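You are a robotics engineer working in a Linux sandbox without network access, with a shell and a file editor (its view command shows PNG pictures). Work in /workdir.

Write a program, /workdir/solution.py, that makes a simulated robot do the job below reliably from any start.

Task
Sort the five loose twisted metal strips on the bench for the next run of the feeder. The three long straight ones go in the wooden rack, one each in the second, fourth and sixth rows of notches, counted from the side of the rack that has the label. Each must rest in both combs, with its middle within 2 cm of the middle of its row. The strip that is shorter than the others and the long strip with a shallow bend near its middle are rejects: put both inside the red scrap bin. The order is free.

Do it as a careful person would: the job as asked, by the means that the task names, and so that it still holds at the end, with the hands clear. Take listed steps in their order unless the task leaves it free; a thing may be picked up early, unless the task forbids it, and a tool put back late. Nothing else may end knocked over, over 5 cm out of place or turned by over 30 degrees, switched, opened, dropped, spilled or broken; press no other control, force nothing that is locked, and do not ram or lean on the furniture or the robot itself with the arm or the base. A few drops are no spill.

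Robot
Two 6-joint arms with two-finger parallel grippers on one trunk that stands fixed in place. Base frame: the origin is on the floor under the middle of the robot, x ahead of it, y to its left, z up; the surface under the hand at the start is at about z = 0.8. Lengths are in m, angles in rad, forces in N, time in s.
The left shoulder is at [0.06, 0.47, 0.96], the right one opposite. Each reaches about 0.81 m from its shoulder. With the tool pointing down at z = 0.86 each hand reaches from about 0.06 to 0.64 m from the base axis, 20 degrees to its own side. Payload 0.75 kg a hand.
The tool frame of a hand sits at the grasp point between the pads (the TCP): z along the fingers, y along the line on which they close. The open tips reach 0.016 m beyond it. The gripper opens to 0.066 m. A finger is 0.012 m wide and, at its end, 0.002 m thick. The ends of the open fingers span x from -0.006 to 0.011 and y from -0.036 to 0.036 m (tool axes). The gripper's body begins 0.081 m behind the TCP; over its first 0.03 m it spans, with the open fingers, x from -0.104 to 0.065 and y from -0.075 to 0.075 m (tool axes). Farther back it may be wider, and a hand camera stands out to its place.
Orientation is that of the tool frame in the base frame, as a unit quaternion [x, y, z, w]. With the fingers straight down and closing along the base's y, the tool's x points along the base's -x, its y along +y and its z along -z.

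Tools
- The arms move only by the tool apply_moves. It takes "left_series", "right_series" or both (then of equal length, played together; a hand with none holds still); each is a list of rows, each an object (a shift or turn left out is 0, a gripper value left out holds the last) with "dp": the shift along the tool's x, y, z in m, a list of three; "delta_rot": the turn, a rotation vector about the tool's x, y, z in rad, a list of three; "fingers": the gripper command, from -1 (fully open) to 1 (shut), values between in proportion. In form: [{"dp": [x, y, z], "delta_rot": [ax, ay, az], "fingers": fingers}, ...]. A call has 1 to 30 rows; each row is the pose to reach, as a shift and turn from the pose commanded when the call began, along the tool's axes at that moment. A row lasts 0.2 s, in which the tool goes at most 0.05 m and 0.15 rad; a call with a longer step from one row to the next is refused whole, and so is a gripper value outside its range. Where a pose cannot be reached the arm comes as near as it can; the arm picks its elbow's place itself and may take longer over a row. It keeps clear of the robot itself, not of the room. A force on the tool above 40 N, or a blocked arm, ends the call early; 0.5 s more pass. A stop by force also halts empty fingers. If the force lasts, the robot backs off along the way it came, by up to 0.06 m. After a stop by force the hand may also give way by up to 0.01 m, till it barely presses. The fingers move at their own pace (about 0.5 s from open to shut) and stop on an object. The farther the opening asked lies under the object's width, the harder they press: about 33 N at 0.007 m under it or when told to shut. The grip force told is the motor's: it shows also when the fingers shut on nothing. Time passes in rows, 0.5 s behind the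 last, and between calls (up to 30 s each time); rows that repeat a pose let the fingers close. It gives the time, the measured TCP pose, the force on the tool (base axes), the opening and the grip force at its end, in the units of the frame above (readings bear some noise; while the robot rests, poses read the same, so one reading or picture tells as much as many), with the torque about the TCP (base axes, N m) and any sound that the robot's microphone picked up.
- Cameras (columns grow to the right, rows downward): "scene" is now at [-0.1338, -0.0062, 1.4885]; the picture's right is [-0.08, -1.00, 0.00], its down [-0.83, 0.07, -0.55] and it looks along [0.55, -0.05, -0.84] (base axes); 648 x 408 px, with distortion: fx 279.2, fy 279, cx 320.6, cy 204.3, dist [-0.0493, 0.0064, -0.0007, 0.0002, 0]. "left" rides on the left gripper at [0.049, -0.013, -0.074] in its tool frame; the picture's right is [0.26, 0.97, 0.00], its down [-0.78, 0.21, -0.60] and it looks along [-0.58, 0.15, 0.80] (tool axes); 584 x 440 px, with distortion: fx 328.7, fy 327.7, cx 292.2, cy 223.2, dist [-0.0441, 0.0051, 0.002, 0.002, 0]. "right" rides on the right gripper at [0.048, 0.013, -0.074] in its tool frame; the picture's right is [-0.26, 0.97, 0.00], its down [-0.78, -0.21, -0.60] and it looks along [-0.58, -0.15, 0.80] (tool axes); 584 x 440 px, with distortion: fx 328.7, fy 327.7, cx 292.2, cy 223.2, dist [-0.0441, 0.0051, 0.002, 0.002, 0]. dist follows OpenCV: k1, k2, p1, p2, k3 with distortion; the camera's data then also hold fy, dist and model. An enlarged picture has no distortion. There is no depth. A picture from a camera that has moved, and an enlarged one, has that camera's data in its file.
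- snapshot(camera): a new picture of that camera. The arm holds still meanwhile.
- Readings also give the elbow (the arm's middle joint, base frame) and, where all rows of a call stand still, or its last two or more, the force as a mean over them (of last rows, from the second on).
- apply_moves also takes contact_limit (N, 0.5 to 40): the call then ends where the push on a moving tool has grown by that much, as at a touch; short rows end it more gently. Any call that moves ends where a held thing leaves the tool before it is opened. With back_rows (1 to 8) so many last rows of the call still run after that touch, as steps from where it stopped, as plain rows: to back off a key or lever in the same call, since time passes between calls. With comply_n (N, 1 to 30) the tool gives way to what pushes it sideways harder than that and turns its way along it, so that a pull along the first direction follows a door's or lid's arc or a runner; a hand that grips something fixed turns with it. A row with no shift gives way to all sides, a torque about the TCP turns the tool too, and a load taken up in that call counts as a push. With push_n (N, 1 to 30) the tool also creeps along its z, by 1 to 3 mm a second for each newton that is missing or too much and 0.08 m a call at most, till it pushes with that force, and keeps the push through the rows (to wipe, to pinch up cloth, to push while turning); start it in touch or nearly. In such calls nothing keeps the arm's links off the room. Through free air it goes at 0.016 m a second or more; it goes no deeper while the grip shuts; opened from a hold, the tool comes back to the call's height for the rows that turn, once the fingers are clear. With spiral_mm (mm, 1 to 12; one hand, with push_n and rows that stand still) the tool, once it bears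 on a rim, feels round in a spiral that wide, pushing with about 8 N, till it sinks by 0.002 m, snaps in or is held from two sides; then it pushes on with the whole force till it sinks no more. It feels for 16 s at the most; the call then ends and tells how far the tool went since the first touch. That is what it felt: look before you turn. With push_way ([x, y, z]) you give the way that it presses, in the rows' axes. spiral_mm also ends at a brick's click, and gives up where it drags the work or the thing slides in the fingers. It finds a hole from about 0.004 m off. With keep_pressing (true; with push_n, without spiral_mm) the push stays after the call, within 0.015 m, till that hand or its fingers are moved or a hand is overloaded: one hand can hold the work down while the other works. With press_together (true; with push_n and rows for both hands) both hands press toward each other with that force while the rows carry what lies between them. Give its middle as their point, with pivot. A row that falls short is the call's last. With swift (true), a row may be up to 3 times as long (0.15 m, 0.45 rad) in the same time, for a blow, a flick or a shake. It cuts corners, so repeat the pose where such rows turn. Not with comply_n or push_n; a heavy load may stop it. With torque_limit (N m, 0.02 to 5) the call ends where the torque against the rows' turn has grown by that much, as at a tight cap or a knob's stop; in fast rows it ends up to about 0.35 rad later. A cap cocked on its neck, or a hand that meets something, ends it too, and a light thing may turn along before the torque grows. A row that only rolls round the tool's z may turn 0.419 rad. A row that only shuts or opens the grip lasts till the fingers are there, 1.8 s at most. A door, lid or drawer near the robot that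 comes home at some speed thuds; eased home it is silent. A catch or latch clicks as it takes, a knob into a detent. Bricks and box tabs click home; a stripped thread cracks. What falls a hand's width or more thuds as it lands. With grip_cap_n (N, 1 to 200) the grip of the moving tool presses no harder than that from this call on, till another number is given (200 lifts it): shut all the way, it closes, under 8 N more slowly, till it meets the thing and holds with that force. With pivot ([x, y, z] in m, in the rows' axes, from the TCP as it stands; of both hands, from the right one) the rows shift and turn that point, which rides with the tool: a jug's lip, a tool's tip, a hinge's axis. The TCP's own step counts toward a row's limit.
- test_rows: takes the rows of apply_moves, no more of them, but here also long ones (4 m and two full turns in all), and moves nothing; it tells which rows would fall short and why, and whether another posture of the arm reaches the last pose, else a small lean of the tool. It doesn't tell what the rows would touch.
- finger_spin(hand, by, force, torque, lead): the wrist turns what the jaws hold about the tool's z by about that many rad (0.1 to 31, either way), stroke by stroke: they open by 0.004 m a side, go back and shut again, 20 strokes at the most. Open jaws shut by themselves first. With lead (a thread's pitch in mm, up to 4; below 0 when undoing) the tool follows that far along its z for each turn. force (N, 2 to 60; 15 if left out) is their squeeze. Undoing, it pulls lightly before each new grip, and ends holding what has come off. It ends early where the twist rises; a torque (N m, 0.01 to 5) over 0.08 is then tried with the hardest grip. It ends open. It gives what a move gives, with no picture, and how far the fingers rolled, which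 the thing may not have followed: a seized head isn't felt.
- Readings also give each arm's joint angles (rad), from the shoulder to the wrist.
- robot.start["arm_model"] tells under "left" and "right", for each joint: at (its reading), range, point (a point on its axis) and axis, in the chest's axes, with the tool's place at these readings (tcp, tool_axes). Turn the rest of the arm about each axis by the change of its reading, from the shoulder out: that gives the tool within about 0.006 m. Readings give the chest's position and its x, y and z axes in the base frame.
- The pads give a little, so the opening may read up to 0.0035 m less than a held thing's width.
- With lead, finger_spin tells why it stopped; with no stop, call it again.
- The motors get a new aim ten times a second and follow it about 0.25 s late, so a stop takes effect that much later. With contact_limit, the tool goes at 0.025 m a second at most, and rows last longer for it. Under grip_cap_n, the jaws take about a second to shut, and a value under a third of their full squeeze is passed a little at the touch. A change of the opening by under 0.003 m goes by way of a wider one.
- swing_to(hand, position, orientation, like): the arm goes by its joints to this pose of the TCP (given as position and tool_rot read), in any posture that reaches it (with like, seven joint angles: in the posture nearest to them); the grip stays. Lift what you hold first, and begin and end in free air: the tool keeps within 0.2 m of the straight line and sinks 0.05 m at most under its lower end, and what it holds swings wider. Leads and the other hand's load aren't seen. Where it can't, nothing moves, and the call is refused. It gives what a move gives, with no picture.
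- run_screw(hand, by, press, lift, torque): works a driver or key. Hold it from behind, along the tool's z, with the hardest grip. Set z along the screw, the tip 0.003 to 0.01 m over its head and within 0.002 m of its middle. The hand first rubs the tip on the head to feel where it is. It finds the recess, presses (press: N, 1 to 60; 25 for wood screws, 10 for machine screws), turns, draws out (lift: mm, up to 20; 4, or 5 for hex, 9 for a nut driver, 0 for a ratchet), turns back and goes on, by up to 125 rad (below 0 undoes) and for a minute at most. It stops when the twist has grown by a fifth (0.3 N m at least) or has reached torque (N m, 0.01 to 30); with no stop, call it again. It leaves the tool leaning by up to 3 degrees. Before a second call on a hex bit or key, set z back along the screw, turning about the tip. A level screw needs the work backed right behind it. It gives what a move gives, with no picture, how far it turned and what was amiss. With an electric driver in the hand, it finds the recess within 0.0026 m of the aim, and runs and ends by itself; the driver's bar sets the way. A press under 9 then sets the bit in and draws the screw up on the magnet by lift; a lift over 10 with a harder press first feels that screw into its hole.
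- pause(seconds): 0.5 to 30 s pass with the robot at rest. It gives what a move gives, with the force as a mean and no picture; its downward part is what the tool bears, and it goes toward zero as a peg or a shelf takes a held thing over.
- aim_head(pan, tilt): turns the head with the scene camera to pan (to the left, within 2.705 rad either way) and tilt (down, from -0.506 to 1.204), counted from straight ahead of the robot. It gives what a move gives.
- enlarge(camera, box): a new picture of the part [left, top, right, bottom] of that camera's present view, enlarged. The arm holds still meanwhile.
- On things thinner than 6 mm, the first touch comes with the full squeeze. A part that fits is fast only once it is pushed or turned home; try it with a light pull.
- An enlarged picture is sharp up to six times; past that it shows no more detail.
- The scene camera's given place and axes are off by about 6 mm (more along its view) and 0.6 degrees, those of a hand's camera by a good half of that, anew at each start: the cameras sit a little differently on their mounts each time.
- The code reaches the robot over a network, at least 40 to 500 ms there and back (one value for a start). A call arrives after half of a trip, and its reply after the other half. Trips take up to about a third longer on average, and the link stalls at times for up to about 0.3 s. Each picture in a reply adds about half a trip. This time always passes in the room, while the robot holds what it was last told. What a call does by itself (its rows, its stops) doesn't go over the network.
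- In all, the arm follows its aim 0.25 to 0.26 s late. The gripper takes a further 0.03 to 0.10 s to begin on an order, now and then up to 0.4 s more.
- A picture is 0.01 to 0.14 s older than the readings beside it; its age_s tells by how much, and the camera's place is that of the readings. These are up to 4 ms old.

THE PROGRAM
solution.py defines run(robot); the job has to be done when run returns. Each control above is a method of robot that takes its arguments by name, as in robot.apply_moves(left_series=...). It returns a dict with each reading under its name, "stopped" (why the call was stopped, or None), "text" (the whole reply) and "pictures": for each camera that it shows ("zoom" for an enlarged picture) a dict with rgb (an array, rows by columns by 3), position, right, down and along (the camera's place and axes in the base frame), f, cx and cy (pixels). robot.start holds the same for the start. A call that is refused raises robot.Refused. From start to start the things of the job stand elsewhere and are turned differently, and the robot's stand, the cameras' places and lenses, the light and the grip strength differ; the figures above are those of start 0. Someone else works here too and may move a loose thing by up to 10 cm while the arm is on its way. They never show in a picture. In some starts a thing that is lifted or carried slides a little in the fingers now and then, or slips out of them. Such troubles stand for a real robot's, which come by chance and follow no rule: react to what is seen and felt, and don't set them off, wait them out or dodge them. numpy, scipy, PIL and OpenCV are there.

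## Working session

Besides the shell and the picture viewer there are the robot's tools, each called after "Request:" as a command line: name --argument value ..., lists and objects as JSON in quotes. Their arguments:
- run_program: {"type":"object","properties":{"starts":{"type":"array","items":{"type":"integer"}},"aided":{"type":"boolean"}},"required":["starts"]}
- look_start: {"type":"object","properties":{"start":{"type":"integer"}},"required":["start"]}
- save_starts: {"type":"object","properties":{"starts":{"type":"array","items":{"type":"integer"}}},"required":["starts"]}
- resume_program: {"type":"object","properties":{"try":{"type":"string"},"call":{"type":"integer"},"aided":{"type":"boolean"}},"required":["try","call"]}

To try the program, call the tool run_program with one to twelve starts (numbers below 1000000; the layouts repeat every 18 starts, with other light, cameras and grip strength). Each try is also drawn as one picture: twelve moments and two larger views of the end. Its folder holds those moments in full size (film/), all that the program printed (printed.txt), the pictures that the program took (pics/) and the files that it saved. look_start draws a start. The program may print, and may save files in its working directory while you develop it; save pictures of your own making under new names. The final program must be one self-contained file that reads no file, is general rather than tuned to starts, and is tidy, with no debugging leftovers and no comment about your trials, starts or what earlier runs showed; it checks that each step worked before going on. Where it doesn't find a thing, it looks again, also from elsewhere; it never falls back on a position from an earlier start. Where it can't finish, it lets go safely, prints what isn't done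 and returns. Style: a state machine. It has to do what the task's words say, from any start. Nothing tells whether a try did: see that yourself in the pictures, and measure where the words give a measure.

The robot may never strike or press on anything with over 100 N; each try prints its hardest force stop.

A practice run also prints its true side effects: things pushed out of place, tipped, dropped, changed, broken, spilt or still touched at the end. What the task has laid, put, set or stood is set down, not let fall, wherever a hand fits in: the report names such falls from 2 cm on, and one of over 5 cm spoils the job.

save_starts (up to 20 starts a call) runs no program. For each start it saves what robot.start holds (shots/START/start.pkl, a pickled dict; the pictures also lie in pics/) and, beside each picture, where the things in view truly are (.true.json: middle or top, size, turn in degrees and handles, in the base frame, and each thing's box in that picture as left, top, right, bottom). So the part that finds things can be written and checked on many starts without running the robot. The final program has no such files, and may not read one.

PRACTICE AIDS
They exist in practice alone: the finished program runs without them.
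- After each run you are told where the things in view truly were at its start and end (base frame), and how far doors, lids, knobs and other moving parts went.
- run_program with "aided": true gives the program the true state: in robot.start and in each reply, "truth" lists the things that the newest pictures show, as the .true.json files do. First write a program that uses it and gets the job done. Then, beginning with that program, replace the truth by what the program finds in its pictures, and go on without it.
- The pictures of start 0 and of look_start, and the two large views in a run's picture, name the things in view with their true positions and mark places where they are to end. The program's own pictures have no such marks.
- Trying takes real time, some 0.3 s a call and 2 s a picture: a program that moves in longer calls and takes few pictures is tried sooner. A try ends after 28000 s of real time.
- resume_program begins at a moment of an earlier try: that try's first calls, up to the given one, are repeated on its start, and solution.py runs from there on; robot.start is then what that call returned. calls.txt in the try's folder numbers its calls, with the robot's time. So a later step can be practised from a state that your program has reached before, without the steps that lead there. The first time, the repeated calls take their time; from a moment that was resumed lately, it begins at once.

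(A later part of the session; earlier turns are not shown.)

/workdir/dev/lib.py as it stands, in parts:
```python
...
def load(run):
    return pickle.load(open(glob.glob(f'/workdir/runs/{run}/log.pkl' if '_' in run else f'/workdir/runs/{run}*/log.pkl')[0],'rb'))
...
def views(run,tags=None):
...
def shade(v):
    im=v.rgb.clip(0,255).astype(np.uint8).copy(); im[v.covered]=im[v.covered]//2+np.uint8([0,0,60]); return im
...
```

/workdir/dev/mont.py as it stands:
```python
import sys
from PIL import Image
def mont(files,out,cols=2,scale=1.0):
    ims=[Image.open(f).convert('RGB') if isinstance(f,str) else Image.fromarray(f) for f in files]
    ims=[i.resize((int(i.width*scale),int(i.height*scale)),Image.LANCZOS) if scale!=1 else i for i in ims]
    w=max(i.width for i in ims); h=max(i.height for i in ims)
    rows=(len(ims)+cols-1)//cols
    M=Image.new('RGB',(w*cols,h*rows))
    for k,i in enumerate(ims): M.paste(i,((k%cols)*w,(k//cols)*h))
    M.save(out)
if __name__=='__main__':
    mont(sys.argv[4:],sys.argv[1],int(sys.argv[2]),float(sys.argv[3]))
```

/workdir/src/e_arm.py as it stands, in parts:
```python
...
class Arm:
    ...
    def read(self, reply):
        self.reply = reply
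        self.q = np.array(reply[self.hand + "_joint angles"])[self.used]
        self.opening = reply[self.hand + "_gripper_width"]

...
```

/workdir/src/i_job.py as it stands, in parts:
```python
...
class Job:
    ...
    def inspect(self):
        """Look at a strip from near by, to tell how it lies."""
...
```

```bash
cd /workdir && cat src/a_geometry.py src/e_arm.py; cat runs/015_start909/trace.txt
```

```text
"""Sort five twisted strips: three straight ones into the rack, two rejects into the bin.

The arms and cameras are first calibrated against the rack and the bin. A state
machine then surveys the bench, picks a strip, lays it down and checks the result,
until a survey shows that all is in place.
"""
import itertools
from functools import cached_property

import cv2
import numpy as np
from scipy.ndimage import map_coordinates
from scipy.spatial.transform import Rotation

BENCH_Z = 0.8
WORK_X, WORK_Y = (0.14, 0.76), (-0.66, 0.50)
HAND_LIMIT_X = 0.62

STRIP_RADIUS, HALF_TWIST, TAB, KNEE = 0.009, 0.040, 0.015, 0.030
LONG, SHORT = 0.32, 0.26
TWIST = -np.pi / HALF_TWIST

BOARD_HALF, BOARD_TOP = (0.095, 0.150), 0.008
COMB_Y, COMB_HALF, NOTCH_FLOOR, TOOTH_TOP = 0.100, 0.020, 0.024, 0.033
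TOOTH_HALF, NOTCH_PITCH = 0.005, 0.030
LABEL_X, LABEL_HALF = -0.075, (0.0125, 0.050)
ROWS = (6, 4, 2)
KINDS = {"short": 1, "bent": 1, "straight": 3}

BIN_HALF, BIN_TOP, BIN_WALL = (0.080, 0.190), 0.125, 0.003
BIN_CORNER, BIN_FOOT = 0.010, 0.006

TIP_Z, PAD_X, FULL_OPENING = 0.016, 0.004, 0.066
UPPER_ARM, FOREARM, WRIST_LENGTH, FOREARM_RADIUS = 0.306, 0.300, 0.200, 0.040
X, Y, Z = np.eye(3)


# ---------------------------------------------------------------- geometry

def rot(vector):
    return cv2.Rodrigues(np.asarray(vector, float))[0]


def rotvec(matrix):
    return Rotation.from_matrix(matrix).as_rotvec()


def unit(vector):
    return vector / (np.linalg.norm(vector, axis=-1, keepdims=True) + 1e-12)


def frame(origin=(0, 0, 0), axes=np.eye(3)):
    pose = np.eye(4)
    pose[:3, :3], pose[:3, 3] = axes, origin
    return pose


def frames(x=0, y=0, z=0, yaw=0, roll=0, pitch=0):
    """Many poses at once: shifted, then turned about their z, their x and their y."""
    values = np.column_stack(np.broadcast_arrays(x, y, z, yaw, roll, pitch))
    poses = np.tile(np.eye(4), (len(values), 1, 1))
    poses[:, :3, 3], poses[:, :3, :3] = values[:, :3], Rotation.from_euler("ZXY", values[:, 3:]).as_matrix()
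    return poses


def square(axes):
    """The rotation nearest to three rounded axes (columns)."""
    left, _, right = np.linalg.svd(axes)
    return left @ right


def invert(pose):
    return frame(-pose[:3, :3].T @ pose[:3, 3], pose[:3, :3].T)


def carry(pose, points):
    """Points given in a pose's axes, in its parent's; for many poses, one set of points to each."""
    origin = pose[:3, 3] if pose.ndim == 2 else pose[:, None, :3, 3]
    return np.asarray(points) @ np.swapaxes(pose[..., :3, :3], -1, -2) + origin


def nudge(pose, change):
    """Shift a pose, and turn it about its own origin, in its parent's axes."""
    return frame(pose[:3, 3] + change[:3], rot(change[3:6]) @ pose[:3, :3])


def shifted(pose, shift):
    return frame(pose[:3, 3] + shift, pose[:3, :3])


def backed(pose, way):
    """A tool pose, drawn back along its fingers."""
    return pose @ frame(-Z * way)


def gap(start, end):
    """The nudge that takes start to end."""
    return np.r_[end[:3, 3] - start[:3, 3], rotvec(end[:3, :3] @ start[:3, :3].T)]


def standing(place):
    """The pose of a thing that stands on the bench at (x, y, yaw)."""
    return frame((place[0], place[1], BENCH_Z), rot(Z * place[2]))


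def grid(*axes):
    return np.stack(np.meshgrid(*axes, indexing="ij"), -1)


def options(*values):
    """Every combination of the values, as one array for each."""
    return grid(*values).reshape(-1, len(values)).T


def corners(half, middle=(0, 0, 0)):
    return np.array(list(itertools.product((-1, 1), repeat=3))) * half + middle


def jacobian(function, at, step=1e-5):
    base = function(at)
    return base, np.stack([(function(at + step * e) - base) / step for e in np.eye(len(at))], -1)


# ---------------------------------------------------------------- arms

class Setback(Exception):
    """A step did not work."""


class Arm:
    """One arm: its true kinematics, and moves that make up for the friction in its joints.

    errors holds the joints' zero errors (6), a nudge to the arm's foot (6) and a
    nudge to the camera on its mount (6).
    """

    ERROR_SPREAD = np.r_[[0.03] * 3, [0.06] * 3, 0.008, 0.008, 0.004, [0.003] * 3, [0.005] * 3, [0.006] * 3]
    LAG = np.radians([[-0.15, -1.8, -0.5, -0.2, -0.3, -0.25], [0.15, 0.4, 0.5, 0.2, 0.3, 0.25]])

    def __init__(self, robot, hand):
        self.robot, self.hand = robot, hand
        model = robot.start["arm_model"][hand]
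        chest = np.array(robot.start["chest position"])
        self.used = np.linalg.norm(model["axis"], axis=1) > 0.5
        self.home = np.array(model["at"])[self.used]
        self.limits = np.array(model["range"])[self.used]
        self.pivots = np.array(model["point"])[self.used] + chest
        self.axes = unit(np.array(model["axis"])[self.used])
        self.shoulder = self.pivots[1]
        self.home_tool = frame(model["tcp"] + chest, square(np.array(model["tool_axes"]).T))
        self.mount = invert(self.home_tool) @ camera_pose(robot.start["pictures"][hand])
        self.errors = np.zeros(18)
        self.lag = self.LAG.copy()
        self.heading = np.zeros(6, int)
        self.command, self.stopped, self.shut = None, False, False
        self.read(robot.start)

    def read(self, reply):
        self.reply = reply
        self.q = np.array(reply[self.hand + "_joint angles"])[self.used]
        self.opening = reply[self.hand + "_gripper_width"]

    def sync(self, picture):
        """Take the motor angles from the stated pose of the hand's camera, which is finer and fresher."""
        q = self.solve(camera_pose(picture) @ invert(self.mount), errors=np.zeros(18))
        self.q = self.q if q is None else q

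    @property
    def holds(self):
        return self.shut and 0.0018 < self.opening < 0.021

    def chain(self, q):
        """By the arm's model alone: the tool's pose and the joints' axes and pivots."""
        turn, shift, axes, pivots = np.eye(3), np.zeros(3), [], []
        for axis, pivot, angle in zip(self.axes, self.pivots, q - self.home):
            axes.append(turn @ axis)
            pivots.append(turn @ pivot + shift)
            turn = turn @ rot(axis * angle)
            shift = pivots[-1] - turn @ pivot
        return frame(shift, turn) @ self.home_tool, np.array(axes), np.array(pivots)

    def foot(self, errors):
        return nudge(frame(self.shoulder), errors[6:12]) @ frame(-self.shoulder)

    def tool(self, q=None, errors=None):
        errors = self.errors if errors is None else errors
        return self.foot(errors) @ self.chain((self.q if q is None else q) + errors[:6])[0]

    def camera(self, q=None, errors=None):
        errors = self.errors if errors is None else errors
        return self.tool(q, errors) @ nudge(self.mount, errors[12:])

    def hulls(self, own_camera):
        """Convex sets of points that together cover the arm in a picture."""
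        fingers = [finger_points(side, self.opening) for side in (-1, 1)]
        if own_camera:
            return [carry(self.tool(), np.vstack([points[:28], points[:28] + (-0.04, 0.1 * side, 0)]))
                    for side, points in zip((-1, 1), fingers)]
        joints = carry(self.foot(self.errors), self.chain(self.q + self.errors[:6])[2][[1, 2, 4]])
        links = [corners(FOREARM_RADIUS, joint) for joint in joints]
        return ([carry(self.tool(), part) for part in fingers + BODY_PARTS]
                + [np.vstack(pair) for pair in itertools.pairwise(links)])

    def solve(self, pose, seed=None, errors=None):
        """The motor angles, near the seed, that truly put the tool at a pose; None if there are none."""
        errors = self.errors if errors is None else errors
        goal = invert(self.foot(errors)) @ pose
        q = (self.q if seed is None else seed).copy()
        weights = np.array([1, 1, 1, 0.2, 0.2, 0.2])
        for _ in range(30):
            tool, axes, pivots = self.chain(q + errors[:6])
            miss = gap(tool, goal) * weights
            if np.linalg.norm(miss) < 2e-5:
                return q
            slopes = np.vstack([np.cross(axes, tool[:3, 3] - pivots).T, axes.T]) * weights[:, None]
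            step = slopes.T @ np.linalg.solve(slopes @ slopes.T + 1e-5 * np.eye(6), miss)
            q = np.clip(q + step / max(1, np.abs(step).max() / 0.5), self.limits[:, 0] + 0.04, self.limits[:, 1] - 0.04)
        return None

    def stretch(self, pose):
        """How far the wrist is from the shoulder with the tool at a pose."""
        return np.linalg.norm(carry(pose, -Z * WRIST_LENGTH) - self.shoulder)

    def posture(self, pose):
        """The motor angles for a pose with the elbow up, the wrist bent down and room to spare; else None."""
        if not 0.14 < self.stretch(pose) < 0.595:
            return None
        turn = np.arctan2(*(carry(pose, -Z * WRIST_LENGTH) - self.shoulder)[1::-1])
        seed = np.array([turn * self.axes[0, 2], 0.5, 1.2, 0, 1.3, 0])
        tool, axes, _ = self.chain(seed)
        across = pose[:3, 0] - axes[5] * (pose[:3, 0] @ axes[5])
        seed[5] = np.clip(np.arctan2(np.cross(tool[:3, 0], across) @ axes[5], tool[:3, 0] @ across), -2.9, 2.9)
        q = self.solve(pose, seed)
        spare = q is not None and np.all((q > self.limits[:, 0] + 0.1) & (q < self.limits[:, 1] - 0.1))
        return q if spare and q[4] > 0.3 and abs(q[3]) < 1.4 else None

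    def straight(self, start, pose):
        """Motor angles along the straight way from the angles start to a pose; None if there is none."""
        begin = self.tool(start)
        change = gap(begin, pose)
        count = int(max(np.linalg.norm(change[:3]) / 0.02, np.linalg.norm(change[3:]) / 0.12)) + 1
        path = [start]
        for k in range(1, count + 1):
            q = self.solve(nudge(begin, change * k / count), path[-1])
                return None
            path.append(q)
        return path

    def drive(self, q):
        """The pose to command so that the joints, going the way they go, come to rest at q."""
        return self.chain(q + self.lag[self.heading, range(6)] * self.load(q))[0]

    def load(self, q):
        """The shoulder's friction grows with the reach."""
        reach = np.linalg.norm((self.chain(q)[2][4] - self.shoulder)[:2])
        return np.array([1, (0.17 + reach) / 0.6, 1, 1, 1, 1])

    def anchor(self):
        """Command a known pose, since rows count from the last command."""
        self.heading = np.array([1, 0, 1, 1, 1, 1])
        pose = self.drive(self.q)
        self.read(self.robot.swing_to(hand=self.hand, position=pose[:3, 3].tolist(),
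                                      orientation=Rotation.from_matrix(pose[:3, :3]).as_quat().tolist(),
                                      like=self.reply[self.hand + "_joint angles"]))
        self.command = pose

    def back_off(self):
        """After a stop: rise a little from wherever the last command is."""
        self.command, self.stopped = self.chain(self.q)[0], False
        self.play([shifted(self.command, Z * 0.015), shifted(self.command, Z * 0.03)])
        self.command = None

    def play(self, poses, **grip):
        """Command a series of poses, one to a row, with rows put in where a step is too long."""
        series = [self.command]
        for pose in poses:
            begin = series[-1]
            change = gap(begin, pose)
            count = int(max(np.linalg.norm(change[:3]) / 0.045, np.linalg.norm(change[3:]) / 0.14)) + 1
            series += [nudge(begin, change * k / count) for k in range(1, count + 1)]
        for first in range(1, len(series), 22):
            part = series[first:first + 22]
            local = [invert(self.command) @ pose for pose in part]
            rows = [{"dp": pose[:3, 3].tolist(), "delta_rot": rotvec(pose[:3, :3]).tolist(), **grip} for pose in local]
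            self.read(self.robot.apply_moves(**{self.hand + "_series": rows}))
            self.command = frame(part[-1][:3, 3], square(part[-1][:3, :3]))
            if self.reply["stopped"]:
                self.command, self.stopped = None, True
                raise Setback(f"the {self.hand} arm stopped: {self.reply['stopped']}")

    def follow(self, path, speed=0.03, learn=True):
        """Go along a path of motor angles, at up to speed metres a row, easing in and out."""
        if self.command is None:
            self.anchor()
        path = np.array(path)
        steps = np.array([gap(a, b) for a, b in itertools.pairwise(self.tool(q) for q in path)])
        lengths = np.maximum(np.linalg.norm(steps[:, :3], axis=1), 0.25 * np.linalg.norm(steps[:, 3:], axis=1))
        gone = np.r_[0, np.cumsum(lengths + 1e-9)]
        marks = [gone[-1]]
        while marks[0] > 0:
            room = min(marks[0], gone[-1] - marks[0])
            marks.insert(0, max(0, marks[0] - min(speed, 0.003 + 0.9 * room)))
        stops = np.column_stack([np.interp(marks, gone, angles) for angles in path.T])
        poses, turned_at, driven = [], stops[0], np.zeros(6, bool)
        for q in stops[1:]:
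            moving = np.abs(q - turned_at) > 0.001
            self.heading = np.where(moving, q > turned_at, self.heading)
            turned_at, driven = np.where(moving, q, turned_at), driven | moving
            poses.append(self.drive(q))
        self.play(poses + poses[-1:])
        if learn:
            short = np.clip((path[-1] - self.q) / self.load(self.q), -0.01, 0.01) * driven
            self.lag[self.heading, range(6)] += 0.8 * short
            self.lag = np.clip(self.lag, self.LAG - 0.02, self.LAG + 0.02)

    def move(self, pose, speed=0.012, learn=True):
        path = self.straight(self.q, pose)
        if path is None:
            raise Setback(f"the {self.hand} arm cannot reach a pose")
        self.follow(path, speed, learn)

    def land(self, pose):
        """Come down slowly to a pose at which the load may touch things, and make up for falling short."""
        self.move(pose, 0.005, learn=False)
        short = self.tool()[2, 3] - pose[2, 3]
        if short > 0.001:
            self.play([shifted(self.command, -Z * min(short, 0.004))] * 2)

    def miss(self, pose):
        """How far the tool, or a point a hand's length from it, is from where a pose has it."""
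        change = gap(self.tool(), pose)
        return np.linalg.norm(change[:3]) + 0.1 * np.linalg.norm(change[3:])

    def settle(self, pose, tolerance=0.0015):
        for _ in range(6):
            if self.miss(pose) < tolerance:
                return
            self.move(pose)

    def grip(self, opening):
        if self.command is None:
            self.anchor()
        self.shut = opening == 0
        self.play([self.command] * 4, fingers=float(np.clip(1 - 2 * opening / FULL_OPENING, -1, 1)))


def camera_pose(picture):
    return frame(picture["position"], square(np.column_stack([picture["right"], picture["down"], picture["along"]])))

1 11s c2 locate  
11 128s c17 calibrate off rack [-3.2 -1.9] bin [-3.  -1.4] 
73 128s c58 survey str(360,-329,809 y90.0 p0) str(471,-332,809 y90.1 p-0) str(300,-315,809 y90.0 p0) ben(412,86,809 y82.1 p-0) sho(272,193,809 y102.4 p0) R[] B0 
87 128s c3 choose sho(272,193,809 y102.4 p0) l BinGoal lean[  0 -14] h[-36.7  -4.2  20.9] y6 m0.49 Tsh(275,195,809 y102) 
87 195s c2 approach sho(271,193,811 y102.3 p-0) l BinGoal lean[  0 -14] h[-35.9  -1.9  19.4] y3 m0.40 Tsh(275,195,809 y102) 
   end miss [-1.  -1.7  1.3] [-0.3 -0.  -0.4] F [2.9, -2.9, 6.7]
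96 205s c0 grasp w7.0 h[-34.2  -0.2  20.4] y2.3 p-15.0 
101 205s c2 lift w7.0 h[-34.3  -1.9  19.5] y3.6 p-14.8 m0.44 sho(269,194,841 y101.5 p0) Tsh(273,195,839 y102) 
105 213s c0 carry  
106 213s c3 align w6.9 h[-36.3  -1.8  21.1] y3.8 p-13.9 m0.51 sho(638,107,950 y73.1 p-0) Tsh(639,107,951 y74) rel lean[ 27 -21] z817 
112 218s c0 carry  
113 218s c3 align w6.9 h[-36.6  -2.   20.5] y3.5 p-15.1 m0.49 sho(651,148,956 y74.7 p1) Tsh(652,148,957 y74) rel lean[ 26 -22] z820 
   STOP stopped in row 12 (left hand): the force on the tool passed its limit at 53 N (the readings are from after the stop); the commanded pose is now the measured one
119 230s c0 lay sho(271,193,811 y102.3 p-0) m0.49 Tbe(406,89,809 y82) !! the left arm stopped: stopped in row 12 (left hand): the force on the 
123 231s c0 recover  
124 234s c0 rise  
126 234s c3 lift w6.9 h[-36.1  -1.7  20.7] y3.3 p-15.1 m0.46 sho(662,151,956 y74.7 p-0) Tsh(664,151,957 y74) 
130 240s c0 carry  
131 240s c3 align w6.9 h[-36.4  -1.8  20.4] y3.4 p-15.1 m0.49 sho(651,151,961 y74.4 p0) Tsh(653,152,962 y74) rel lean[ 23 -21] z823 
   STOP stopped in row 3 (left hand): the force on the tool passed its limit at 50 N (the readings are from after the stop); the commanded pose is now the measured one
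137 250s c0 lay sho(271,193,811 y102.3 p-0) m0.49 Tbe(406,89,809 y82) !! the left arm stopped: stopped in row 3 (left hand): the force on the t
140 252s c0 recover  
141 255s c0 rise  
143 255s c2 lift w6.9 h[-36.   -1.7  20.6] y3.5 p-15.0 m0.48 sho(655,145,953 y73.4 p0) Tsh(656,145,954 y73) 
147 260s c0 carry  
148 260s c3 align w6.9 h[-35.5  -1.8  20.7] y3.6 p-15.0 m0.49 sho(643,111,956 y73.9 p0) Tsh(644,111,957 y74) rel lean[ 25 -22] z817 
   end miss [-1.6  1.   0.1] [-0.   0.5  0.3] F [1.3, -0.5, 5.3]
154 287s c0 lay sho(636,111,815 y74.3 p-0) m0.45 Tsh(639,112,813 y74) BIN MOVED [-3.  0.  0.] 
168 302s c6 check_bin sho(634,107,813 y74.5 p-0) Tsh(639,112,813 y74) 
   track Bin 0.0034018905181333243
172 302s c4 survey str(360,-329,809 y90.0 p0) str(471,-332,809 y90.1 p-0) str(300,-315,809 y90.0 p0) ben(412,86,809 y82.1 p-0) R[] B1 
176 302s c4 choose ben(412,86,809 y82.1 p-0) l BinGoal lean[  8 -15] h[17.2  1.8 14.8] y8 m0.41 Tbe(406,89,809 y82) 
176 323s c2 approach ben(412,86,811 y82.0 p0) l BinGoal lean[  6 -15] h[17.1  0.6 12.4] y2 m0.47 Tbe(406,89,809 y82) 
   end miss [0.4 0.4 0.2] [ 0.3 -0.1 -0.5] F [-12.9, 12.2, 2.5]
185 333s c0 grasp w7.2 h[17.6  0.8 12.6] y1.9 p14.4 
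190 333s c2 lift w7.2 h[19.2  0.7 15. ] y3.8 p15.3 m0.44 ben(413,86,837 y80.5 p2) Tbe(407,91,837 y80) 
194 340s c0 carry  
195 340s c2 align w7.0 h[19.8  0.6 13.2] y4.8 p15.0 m0.55 ben(637,121,976 y73.2 p1) Tbe(632,124,973 y73) rel lean[ 25 -22] z837 
   end miss [-2.   0.2 -4.4] [0.1 0.3 0.4] F [7.5, -1.5, 5.2]
201 362s c0 lay ben(636,121,829 y74.8 p-0) m0.50 Tbe(628,127,819 y76) 
213 381s c7 check_bin sho(634,106,815 y74.6 p0) Tsh(640,111,813 y75) 
218 381s c2 survey str(360,-329,809 y90.0 p0) str(471,-332,809 y90.1 p-0) str(300,-315,809 y90.0 p0) sho(652,270,815 y86.4 p-0) R[] B1 
222 381s c0 choose  
222 393s c6 inspect sho(645,218,818 y81.9 p-5) m0.23 ok Tbe(628,127,819 y76) 
230 393s c1 choose str(471,-332,809 y90.1 p-0) r RowGoal6 lean[0 0] h[-11.3  -0.6   9. ] y2 m0.23 Ttw(474,-330,809 y90) 
230 416s c2 approach str(471,-332,810 y89.9 p0) r RowGoal6 lean[0 0] h[-12.4  -0.    7.8] y0 m0.46 Ttw(474,-330,809 y90) 
   end miss [ 1.2  0.5 -0.4] [ 0.  -0.4  0.2] F [-0.7, -0.2, 4.4]
242 425s c0 grasp w7.9 h[-11.9   1.2   7.4] y0.2 p-0.1 
247 425s c2 lift w7.9 h[-11.5  -0.6   7.4] y0.4 p-0.1 m0.44 str(471,-334,838 y89.7 p-0) Ttw(475,-332,838 y90) 
251 432s c0 carry  
252 432s c2 align w7.9 h[-11.4  -0.6   7.4] y0.3 p-0.0 m0.46 str(685,-283,859 y90.5 p-0) Ttw(688,-281,859 y90) rel lean[32  0] z833 
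   end miss [-0.3  0.2 -0.1] [-0.1  0.  -0.4] F [1.1, 0.2, 5.2]
258 454s c0 lay str(687,-282,833 y89.6 p-0) m0.44 Ttw(689,-282,833 y90) 
272 464s c5 inspect str(686,-286,832 y90.3 p0) m0.39 ok Ttw(689,-282,833 y90) 
280 464s c3 survey str(360,-329,809 y90.0 p0) str(300,-315,809 y90.0 p0) R[6] B2 
284 464s c1 choose str(360,-329,809 y90.0 p0) r RowGoal4 lean[0 0] h[-10.3  -0.4   8.6] y1 m0.27 Ttw(364,-326,809 y90) 
284 486s c2 approach str(361,-329,810 y89.8 p0) r RowGoal4 lean[0 0] h[-10.9   0.    7.8] y0 m0.46 Ttw(364,-326,809 y90) 
   end miss [-0.1 -0.2  0.9] [ 0.1 -0.1  0.2] F [-10.3, -5.1, 4.8]
292 495s c0 grasp w8.0 h[-11.1  -0.1   8.7] y0.2 p-0.1 
297 495s c2 lift w8.0 h[-11.4  -0.7   8.4] y0.5 p-0.5 m0.45 str(361,-331,837 y89.9 p-1) Ttw(363,-328,836 y90) 
301 502s c0 carry  
302 502s c4 align w7.7 h[-11.2  -0.5   8.5] y0.4 p0.3 m0.42 str(629,-285,861 y90.3 p1) Ttw(632,-281,861 y90) rel lean[27  0] z833 
   end miss [ 0.2 -0.3  1.4] [ 0.2 -0.1  0.1] F [5.0, 0.9, 4.7]
308 529s c0 lay str(627,-282,834 y90.1 p0) m0.48 Ttw(630,-280,833 y90) 
325 540s c5 inspect str(626,-282,833 y89.8 p0) m0.35 ok Ttw(630,-280,833 y90) 
333 540s c3 survey str(300,-315,809 y90.0 p0) R[6, 4] B2 
337 540s c1 choose str(300,-315,809 y90.0 p0) r RowGoal2 lean[0 0] h[-11.4  -0.6   8.9] y2 m0.31 Ttw(304,-313,809 y90) 
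337 562s c3 approach str(301,-315,811 y90.0 p0) r RowGoal2 lean[0 0] h[-12.5  -0.    7.2] y0 m0.46 Ttw(304,-313,809 y90) 
   end miss [-1.2 -0.5 -0.4] [-0.1  0.2  0. ] F [-10.9, -6.5, 4.2]
345 572s c0 grasp w7.8 h[-13.1  -1.2   6.8] y0.0 p0.1 
350 572s c3 lift w7.8 h[-13.2  -0.7   7.7] y0.6 p-0.4 m0.44 str(301,-315,838 y89.6 p-0) Ttw(304,-313,838 y90) 
354 579s c0 carry  
355 579s c3 align w7.7 h[-13.   -0.8   8.3] y0.7 p0.0 m0.49 str(568,-284,859 y90.4 p0) Ttw(570,-282,860 y90) rel lean[16  0] z833 
   end miss [ 0.6  0.9 -0.6] [ 0.3 -0.2  0.1] F [4.7, 2.0, 7.0]
361 604s c0 lay str(567,-281,832 y90.2 p0) m0.44 Ttw(570,-280,833 y90) 
376 614s c6 inspect str(567,-282,833 y89.9 p0) m0.37 ok Ttw(570,-280,833 y90) 
384 614s c2 survey  R[6, 4, 2] B2 
388 614s c0 choose str(567,-281,832 y90.2 p0) r RowGoal2 lean[0 0] h[ -46.2 -266.5  -14.3] y-0 m0.35 Ttw(570,-280,833 y90) 
388 614s c0 recover  
```

```bash
cd /workdir && cat dev/t1.py; cat dev/lib.py; ls runs/015_start909 runs/015_start909/film; cat src/b_vision.py
```

```text
exec(open('/workdir/dev/lib.py').read())
log=load(sys.argv[1]); a,b=map(int,sys.argv[2:4]); h=sys.argv[4] if len(sys.argv)>4 else 'right'
for i,(n,k,r) in enumerate(log):
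    if a<=i<=b and n!='note':
        T={t['name']:t for t in r.get('truth') or []}
        g=[t for nn,t in T.items() if 'fourth rack' in nn]
        rows=k.get(h+'_series',[])
        tz=toolpose(r,h)[:3,2] if h+'_position' in r else None
        print(i,n[:8],len(rows),rows[-1].get('fingers','') if rows else '',r.get('time'),np.array(r.get(h+'_position',[]))*1e3,'w',r.get(h+'_gripper_width'),'F',r.get(h+'_force'),g and (np.array(g[0]['top'])*1e3,g[0]['yaw']), list(r.get('pictures',{})))
import glob,pickle,sys
sys.path.insert(0,'/workdir/dev')
from mont import mont
for _f in sorted(glob.glob('/workdir/src/[a-y]_*.py')): exec(compile(open(_f).read(),_f,'exec'))
np.set_printoptions(linewidth=200,suppress=True,precision=3)
def campose(p): return frame(p['position'],square(np.column_stack([p['right'],p['down'],p['along']])))
def toolpose(r,h): return frame(r[h+'_position'],Rotation.from_quat(r[h+'_tool_rot']).as_matrix())
def draw(fit,k=0,base=None):
    o=fit.outlines[k]; im=(o.view.rgb if base is None else np.dstack([base]*3)).clip(0,255).astype(np.uint8).copy()
    off,w,s,_=o.match(fit.x,2)
    for q,a,b in zip(o.project(fit.x)[0],w,s):
        if o.view.shows(q): cv2.circle(im,tuple(np.int32(q*16)),14,(255,0,0) if a>.3 else (0,0,255) if b else (0,160,0),-1,cv2.LINE_AA,4)
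    return im
def load(run):
    return pickle.load(open(glob.glob(f'/workdir/runs/{run}/log.pkl' if '_' in run else f'/workdir/runs/{run}*/log.pkl')[0],'rb'))
def overlay(view,strip,im=None,col=(255,0,0)):
    im=view.rgb.clip(0,255).astype(np.uint8).copy() if im is None else im
    s=strip.stations(0.001)
    for side in(-1,1):
        q=view.pixels(strip.axis(s)+side*strip.across(s)*STRIP_RADIUS)
        cv2.polylines(im,[np.int32(q*16)],False,col,1,cv2.LINE_AA,4)
    return im
import json,time
class FakeRobot:
    def __init__(s,n): s.start=pickle.load(open(f'/workdir/shots/{n}/start.pkl','rb'))
def true_things(T):
    strips=[]; rack=bin_=None
    for t in T:
        n=t['name']
        if 'twisted' in n:
            a=np.radians(t['yaw']); d=np.array([np.cos(a),np.sin(a),0]); c=np.array(t['centre'])
            strips.append(Strip(lying(c-d,c+d),SHORT if 'short' in n else LONG,0.14 if 'bent' in n else 0,np.pi/2+TWIST*(0.145 if 'short' not in n else 0.115),-1))
        if n=='red scrap bin': bin_=Bin((*t['centre'][:2],np.radians(t['yaw'])))
        if n=='fourth rack groove': rack=Rack((t['top'][0]-0.015,t['top'][1],0))
    return rack,bin_,strips
def true_layout(n): return true_things(json.load(open(f'/workdir/shots/{n}/pics/000_scene.true.json'))['things'])
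def views(run,tags=None):
    log=load(run); out=[]; w={}
    for i,(n,k,r) in enumerate(log):
        for h in('left','right'):
            if h+'_gripper_width' in r: w[h]=r[h+'_gripper_width']
        if n=='note' and k[0]=='view' and (tags is None or k[1] in tags):
            j=max(j for j in range(i) if log[j][2].get('pictures')); (cam,p),=log[j][2]['pictures'].items()
            v=View(p,k[2],k[3]); v.covered=np.unpackbits(k[4])[:v.covered.size].reshape(v.covered.shape)>0
            v.tag,v.tool,v.rack,v.bin,v.extra,v.cam,v.index,v.opening=k[1],k[5],Rack(k[6]),Bin(k[7]),k[8],cam,i,w.get(cam); out.append(v)
    return out
def shade(v):
    im=v.rgb.clip(0,255).astype(np.uint8).copy(); im[v.covered]=im[v.covered]//2+np.uint8([0,0,60]); return im
def S(d): return Strip(d['pose'],d['length'],d['kink'],d['phase'],d['tab'])
def desc(s):
    a=s.pose[:3,0]*np.sign(s.pose[1,0])
    return f"{s.kind[:3]}({s.middle[0]*1e3:.0f},{s.middle[1]*1e3:.0f},{s.middle[2]*1e3:.0f} y{np.degrees(np.arctan2(a[1],a[0])):.1f} p{np.degrees(a[2]):.0f} k{s.kink*1e3:.1f} t{s.tab*np.sign(s.pose[1,0]):.0f})"
runs/015_start909:
calls.txt
film
film.png
log.pkl
pics
printed.txt
solution.py
trace.txt

runs/015_start909/film:
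00_0s.png
01_19s.png
02_53s.png
03_83s.png
04_108s.png
05_161s.png
06_199s.png
07_253s.png
08_320s.png
09_404s.png
10_508s.png
11_620s.png

# ---------------------------------------------------------------- pictures

def blur(image, sigma):
    return cv2.GaussianBlur(np.float32(image), (0, 0), sigma)


def disc(size):
    return cv2.getStructuringElement(cv2.MORPH_ELLIPSE, (size, size))


def grow(mask, size):
    return cv2.dilate(np.uint8(mask), disc(size)) > 0


def solid(mask, size):
    """The parts of a mask that are at least size pixels wide."""
    return cv2.morphologyEx(np.uint8(mask), cv2.MORPH_OPEN, disc(size)) > 0


def sample(image, pixels):
    return map_coordinates(np.float32(image), [pixels[..., 1], pixels[..., 0]], order=1, mode="nearest")


class View:
    """A picture with its lens, its camera's pose and its colour channels."""

    def __init__(self, picture, pose, bench_tint=(0.0, 0.0)):
        self.picture, self.rgb = picture, np.float32(picture["rgb"])
        self.height, self.width = self.rgb.shape[:2]
        self.focal = np.array([picture["f"], picture.get("fy", picture["f"])])
        self.centre = np.array([picture["cx"], picture["cy"]])
        self.dist = picture.get("dist", np.zeros(5))
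        self.pose = pose
        self.bench_tint = np.float32(bench_tint)
        self.covered = np.zeros((self.height, self.width), bool)
        self.fields = {}

    def pixels(self, points, pose=None):
        local = carry(invert(self.pose if pose is None else pose), points)
        flat = np.clip(local[..., :2] / np.maximum(local[..., 2:], 1e-3), -2, 2)
        x, y = flat[..., 0], flat[..., 1]
        k1, k2, p1, p2, k3 = self.dist
        r2 = x * x + y * y
        radial = 1 + r2 * (k1 + r2 * (k2 + r2 * k3))
        bent = [x * radial + 2 * p1 * x * y + p2 * (r2 + 2 * x * x),
                y * radial + p1 * (r2 + 2 * y * y) + 2 * p2 * x * y]
        return np.stack(bent, -1) * self.focal + self.centre

    def shows(self, pixels, margin=3):
        return np.all((pixels > margin) & (pixels < np.array([self.width, self.height]) - 1 - margin), -1)

    def cover(self, points, margin):
        """Mark the outline of a convex body as hiding what lies behind it."""
        if carry(invert(self.pose), points)[:, 2].min() < 0.002:
            return
        mask = np.zeros(self.covered.shape, np.uint8)
        cv2.fillConvexPoly(mask, cv2.convexHull(np.int32(self.pixels(points))), 1)
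        self.covered |= grow(mask, 2 * margin + 1)

    def without(self, things):
        """A copy in which some things are masked out."""
        view = View(self.picture, self.pose, self.bench_tint)
        view.covered = self.covered.copy()
        for thing in things:
            for part in thing.hulls():
                view.cover(part, 3)
        return view

    def sees(self, pixels):
        index = np.clip(pixels, 0, (self.width - 1, self.height - 1)).astype(int)
        return self.shows(pixels) & ~self.covered[index[..., 1], index[..., 0]]

    @cached_property
    def edges(self):
        """Colour edges as vectors: of a strength from 0 to 1, at twice the angle of their direction."""
        logs = np.log(blur(self.rgb, 0.7) + 30)
        grey = logs.mean(2, keepdims=True)
        down, right = np.gradient(np.dstack([grey, 2 * (logs - grey)]), axis=(0, 1))
        size = np.sqrt((down ** 2 + right ** 2).sum(2))
        twice = np.dstack([(down ** 2 - right ** 2).sum(2), -2 * (down * right).sum(2)])
        return twice * (~self.covered / ((size + 1e-6) * (size + 0.04)))[..., None]

    def agreement(self, pixels, directions, sigma=0.7):
        """How well the edges, blurred by about sigma, run in given directions at some pixels: -1 to 1."""
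        level = round(2 * np.log2(max(sigma, 0.7)))
        if level not in self.fields:
            self.fields[level] = blur(self.edges, 2 ** (level / 2))
        found = cv2.remap(self.fields[level], np.float32(pixels), None, cv2.INTER_LINEAR)
        x, y = directions[..., 0], directions[..., 1]
        return (found[..., 0] * (x * x - y * y) + found[..., 1] * 2 * x * y) / (x * x + y * y + 1e-12)

    @cached_property
    def light(self):
        return blur(self.rgb @ np.float32([0.45, 0.35, 0.2]), 0.7)

    @cached_property
    def tint(self):
        """Log red/green and blue/green, counted from those of the bench."""
        logs = np.log(blur(self.rgb, 0.8) + 8)
        return logs[..., [0, 2]] - logs[..., [1]] - self.bench_tint

    @cached_property
    def red(self):
        return self.tint[..., 0] > 0.55

    @cached_property
    def wood(self):
        return (self.tint[..., 1] < -0.13) & (self.tint[..., 0] > 0.05) & ~self.red

    @cached_property
    def dark(self):
        """Large dark, colourless areas: the robot and its stand."""
        return solid((self.rgb.max(2) < 0.36 * np.percentile(self.light, 90)) & ~self.red, 9)


# ---------------------------------------------------------------- fitting outlines

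def edge(start, end, outward, step=0.005):
    """Samples of a straight edge: on it, a little along it and a little outside it."""
    start, end = np.array(start, float), np.array(end, float)
    count = max(2, round(np.linalg.norm(end - start) / step))
    points = start + np.outer((np.arange(count) + 0.5) / count, end - start)
    return np.stack([points, points + 1e-3 * unit(end - start), points + 1e-3 * unit(np.array(outward, float))])


def rectangle(middle, half):
    x, y = X * half[0], Y * half[1]
    return np.hstack([edge(middle + out - side, middle + out + side, out)
                      for out, side in ((x, y), (-x, y), (y, x), (-y, x))])


class Outline:
    """Edge samples of a model in one picture, whose image is brighter inside the model.

    project(x) gives the samples' pixels for the model parameters x.
    """

    def __init__(self, view, image, blocked, project):
        self.view, self.project = view, project
        self.image, self.blocked = np.float32(image), np.float32(blocked | view.covered)

    def linearise(self, x):
        (on, along, out), slopes = jacobian(self.project, x)
        normal = unit((along - on)[:, ::-1] * [1, -1])
        normal *= np.sign(((out - on) * normal).sum(1))[:, None]
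        return on, normal, slopes[0]

    def scores(self, x, changes):
        """How well the outline lies on blurred edges, for many changes of x."""
        on, normal, slopes = (part[::2] for part in self.linearise(x))
        spread = np.median(np.abs(np.einsum("nij,hj->hni", slopes, changes[:50])))
        soft = blur(self.image, float(np.clip(spread / 5, 1.2, 3.0)))
        field = np.dstack(np.gradient(soft)[::-1])
        field *= ((1 - self.blocked) / (np.linalg.norm(field, axis=2) + 0.04))[..., None]
        field = np.pad(field[1:-1, 1:-1], ((1, 1), (1, 1), (0, 0)))
        at = np.rint(on + np.einsum("nij,hj->hni", slopes, changes, optimize=True)).astype(int)
        at = np.clip(at, 0, [self.view.width - 1, self.view.height - 1])
        return -(field[at[..., 1], at[..., 0]] * normal).sum((1, 2))

    def match(self, x, reach):
        """Per sample: the way to the nearest strong edge, its weight, whether it is in sight, slopes."""
        on, normal, slopes = self.linearise(x)
        steps = np.arange(-reach - 1.5, reach + 1.51, 0.5)
        line = on[:, None] + steps[:, None] * normal[:, None]
        profile = sample(self.image, line)
        drop = (profile[:, :-4] - profile[:, 4:]) * (sample(self.blocked, line)[:, 2:-2] < 0.01)
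        before, here, after = drop[:, :-2], drop[:, 1:-1], drop[:, 2:]
        steps = steps[3:-3]
        peaks = np.where((here >= before) & (here > after) & (here > 0.1), here, 0)
        best = np.arange(len(on)), np.argmax(np.sqrt(peaks) * np.exp(-0.5 * (steps / reach) ** 2), 1)
        before, here, after = before[best], here[best], after[best]
        offset = steps[best[1]] + 0.25 * (before - after) / np.minimum(before - 2 * here + after, -1e-6)
        in_sight = self.view.shows(on) & (sample(self.blocked, on) < 0.01)
        weight = np.minimum(peaks[best] / 0.3, 1) * in_sight
        return np.where(weight > 0, offset, 0), weight, in_sight, np.einsum("ni,nij->nj", normal, slopes)


class Fit:
    """The model parameters, zero beforehand with the given covariance, that best explain an outline."""

    def __init__(self, outline, covariance, guesses):
        self.outline, self.prior = outline, np.linalg.inv(covariance)
        size = len(covariance)
        changes = np.random.default_rng(0).normal(size=(guesses, size)) @ np.linalg.cholesky(covariance).T
        starts = [np.zeros(size), *changes[np.argsort(-outline.scores(np.zeros(size), changes))[:4]]]
        best = max((self.refine(x, (8, 6, 4, 3)) for x in starts), key=lambda result: result[1])
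        self.x, self.support, self.in_sight, self.information = self.refine(best[0], (3, 3, 2, 2))
        self.share = self.support / max(self.in_sight, 1)

    def refine(self, x, reaches):
        for reach in reaches:
            offset, weight, in_sight, slopes = self.outline.match(x, reach)
            step = np.zeros(len(x))
            for _ in range(4):
                miss = offset - slopes @ step
                trust = weight / (1 + (miss / max(0.8, reach / 4)) ** 2)
                information = slopes.T @ (slopes * trust[:, None])
                step = np.linalg.solve(information + self.prior, slopes.T @ (trust * offset) - self.prior @ x)
            x = x + step
        return x, trust.sum(), in_sight.sum(), information
```

```bash
cd /workdir && export OMP_NUM_THREADS=1; cat > dev/m1.py <<'E'
exec(open('/workdir/dev/lib.py').read())
log=load('015_start909')
for i in range(105,153):
    n,k,r=log[i]
    if n=='note': continue
    rows=k.get('left_series',[])
    print(i,n[:8],len(rows),r.get('time'),np.array(r.get('left_position',[]))*1e3,'F',r.get('left_force'),'T',r.get('left_wrist_torque'),'q',r.get('left_joint angles'),r.get('stopped') and 'STOP')
for t in log[0][2]['truth']: print(t['name'],np.array(t.get('centre',t.get('top')))*1e3,t.get('size'),t.get('yaw'))
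V=views('015_start909',['align','lay','lift'])
ims=[shade(v) for v in V if 105<v.index<153]
print([(v.index,v.cam,v.tag) for v in V if 105<v.index<153])
mont(ims[:8],'/workdir/dev/o.png',4) if 0 else None
import inspect; print(inspect.getsource(mont))
E
python dev/m1.py
```

```text
105 apply_mo 20 212.7 [644.5 149.6 964.1] F [-23.0, 11.4, -2.3] T [0.05, 0.36, -0.06] q [0.456, 0.724, 0.0, 0.939, 0.215, 0.812, -1.487] None
106 enlarge 0 None [] F None T None q None None
108 snapshot 0 None [] F None T None q None None
110 enlarge 0 None [] F None T None q None None
112 apply_mo 6 218.5 [657.9 190.5 970.4] F [27.7, -11.6, 0.2] T [0.0, -0.35, 0.08] q [0.38, 0.702, 0.0, 0.955, 0.258, 0.838, -1.564] None
113 enlarge 0 None [] F None T None q None None
115 snapshot 0 None [] F None T None q None None
117 enlarge 0 None [] F None T None q None None
119 apply_mo 3 224.1 [660.6 190.5 972.1] F [-29.0, 9.4, -5.3] T [0.06, -0.24, 0.06] q [0.374, 0.716, 0.0, 0.927, 0.276, 0.857, -1.574] None
120 apply_mo 2 225.2 [658.2 192.1 971.9] F [28.9, -11.9, 1.6] T [0.18, 0.08, -0.05] q [0.372, 0.702, 0.0, 0.951, 0.284, 0.848, -1.588] None
121 apply_mo 2 226.4 [660.2 192.2 973.7] F [-28.1, 10.2, -5.9] T [-0.2, -0.26, 0.06] q [0.37, 0.707, 0.0, 0.937, 0.281, 0.852, -1.583] None
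122 apply_mo 13 229.6 [668.3 192.5 900.8] F [-22.4, 9.3, 2.2] T [-0.98, -3.01, 1.26] q [0.367, 0.764, 0.0, 1.105, 0.389, 0.578, -1.721] STOP
123 apply_mo 2 230.8 [667.4 193.1 909.5] F [-6.4, 3.5, -8.6] T [-0.15, -0.3, 0.12] q [0.365, 0.763, 0.0, 1.066, 0.353, 0.642, -1.679] None
124 swing_to 0 231.8 [668.1 193.3 910.5] F [24.1, -9.2, -0.8] T [0.25, 0.32, -0.16] q [0.365, 0.763, 0.0, 1.065, 0.351, 0.642, -1.679] None
125 apply_mo 8 234.2 [668.6 194.6 969.1] F [-3.9, 1.7, -8.6] T [-0.18, -0.3, 0.12] q [0.361, 0.717, 0.0, 0.948, 0.298, 0.798, -1.607] None
126 snapshot 0 None [] F None T None q None None
128 enlarge 0 None [] F None T None q None None
130 apply_mo 5 239.7 [658.4 194.3 975.5] F [-29.4, 12.2, -6.6] T [-0.23, -0.35, 0.08] q [0.367, 0.75, 0.0, 0.826, 0.26, 0.988, -1.545] None
131 enlarge 0 None [] F None T None q None None
133 snapshot 0 None [] F None T None q None None
135 enlarge 0 None [] F None T None q None None
137 apply_mo 3 245.5 [658.1 191.3 977.6] F [23.5, -9.5, 0.1] T [0.12, 0.11, -0.06] q [0.37, 0.752, 0.0, 0.817, 0.264, 0.991, -1.548] None
138 apply_mo 14 249.1 [667.3 186.8 903.1] F [-16.1, 7.2, 29.6] T [-0.43, -3.96, 1.54] q [0.374, 0.791, 0.0, 1.03, 0.346, 0.668, -1.686] None
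139 apply_mo 7 250.3 [666.5 186.3 904.9] F [-16.8, 5.1, -1.0] T [-0.19, -1.34, 0.56] q [0.375, 0.787, 0.0, 1.03, 0.342, 0.674, -1.681] STOP
140 apply_mo 2 251.6 [662.8 187.9 911.1] F [-3.8, 2.3, -9.4] T [-0.16, -0.29, 0.08] q [0.375, 0.784, 0.0, 0.998, 0.316, 0.742, -1.646] None
141 swing_to 0 252.6 [663.  187.4 911.7] F [26.5, -10.6, -1.4] T [0.16, 0.04, -0.03] q [0.375, 0.784, 0.0, 0.998, 0.319, 0.742, -1.649] None
142 apply_mo 8 254.9 [662.2 187.8 967.3] F [-2.3, 1.8, -9.7] T [-0.17, -0.32, 0.08] q [0.375, 0.745, 0.0, 0.881, 0.276, 0.892, -1.583] None
143 snapshot 0 None [] F None T None q None None
145 enlarge 0 None [] F None T None q None None
147 apply_mo 5 260.3 [649.6 153.  970.2] F [-28.5, 13.0, -6.7] T [-0.24, -0.3, 0.01] q [0.443, 0.761, 0.0, 0.84, 0.216, 0.906, -1.478] None
148 enlarge 0 None [] F None T None q None None
150 snapshot 0 None [] F None T None q None None
152 enlarge 0 None [] F None T None q None None
twisted metal strip [ 474. -330.  809.] [0.32, 0.018, 0.018] -90.0
sixth rack groove [ 690. -280.  824.] [0.36, 0.02] -90.0
twisted metal strip [ 364. -326.  809.] [0.32, 0.018, 0.018] -90.0
fourth rack groove [ 630. -280.  824.] [0.36, 0.02] -90.0
twisted metal strip [ 304. -313.  809.] [0.32, 0.018, 0.018] -90.0
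second rack groove [ 570. -280.  824.] [0.36, 0.02] -90.0
short twisted strip [275. 195. 809.] [0.26, 0.018, 0.018] 102.0
red scrap bin [587. 127. 862.] [0.16, 0.38, 0.125] 164.0
bent twisted strip [406.  89. 809.] [0.32, 0.035, 0.018] 82.0
[(107, 'zoom', 'align'), (109, 'left', 'align'), (111, 'zoom', 'align'), (114, 'zoom', 'align'), (116, 'left', 'align'), (118, 'zoom', 'align'), (127, 'left', 'lift'), (129, 'zoom', 'lift'), (132, 'zoom', 'align'), (134, 'left', 'align'), (136, 'zoom', 'align'), (144, 'left', 'lift'), (146, 'zoom', 'lift'), (149, 'zoom', 'align'), (151, 'left', 'align')]
def mont(files,out,cols=2,scale=1.0):
    ims=[Image.open(f).convert('RGB') if isinstance(f,str) else Image.fromarray(f) for f in files]
    ims=[i.resize((int(i.width*scale),int(i.height*scale)),Image.LANCZOS) if scale!=1 else i for i in ims]
    w=max(i.width for i in ims); h=max(i.height for i in ims)
    rows=(len(ims)+cols-1)//cols
    M=Image.new('RGB',(w*cols,h*rows))
    for k,i in enumerate(ims): M.paste(i,((k%cols)*w,(k//cols)*h))
    M.save(out)
```

View /workdir/runs/015_start909/film/07_253s.png

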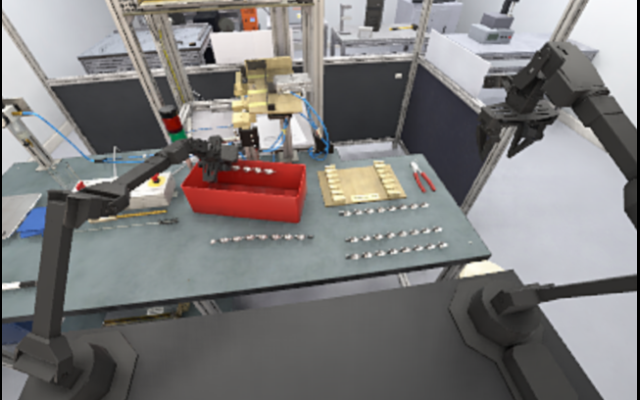

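```bash
cd /workdir && export OMP_NUM_THREADS=1; cat > dev/m2.py <<'E'
exec(open('/workdir/dev/lib.py').read())
V=views('015_start909')
L=[v for v in V if v.cam=='left' and v.tag=='calibrate'][1:]
Zs=[v for v in V if v.index in(116,118,136,114)]
print([(v.index,v.cam,v.tag) for v in L+Zs])
mont([np.uint8(v.rgb) for v in L[:5]+Zs],'/workdir/dev/o.png',3,0.85)
E
python dev/m2.py
```

```text
[(46, 'left', 'calibrate'), (50, 'left', 'calibrate'), (53, 'left', 'calibrate'), (56, 'left', 'calibrate'), (60, 'left', 'calibrate'), (63, 'left', 'calibrate'), (68, 'left', 'calibrate'), (114, 'zoom', 'align'), (116, 'left', 'align'), (118, 'zoom', 'align'), (136, 'zoom', 'align')]
```

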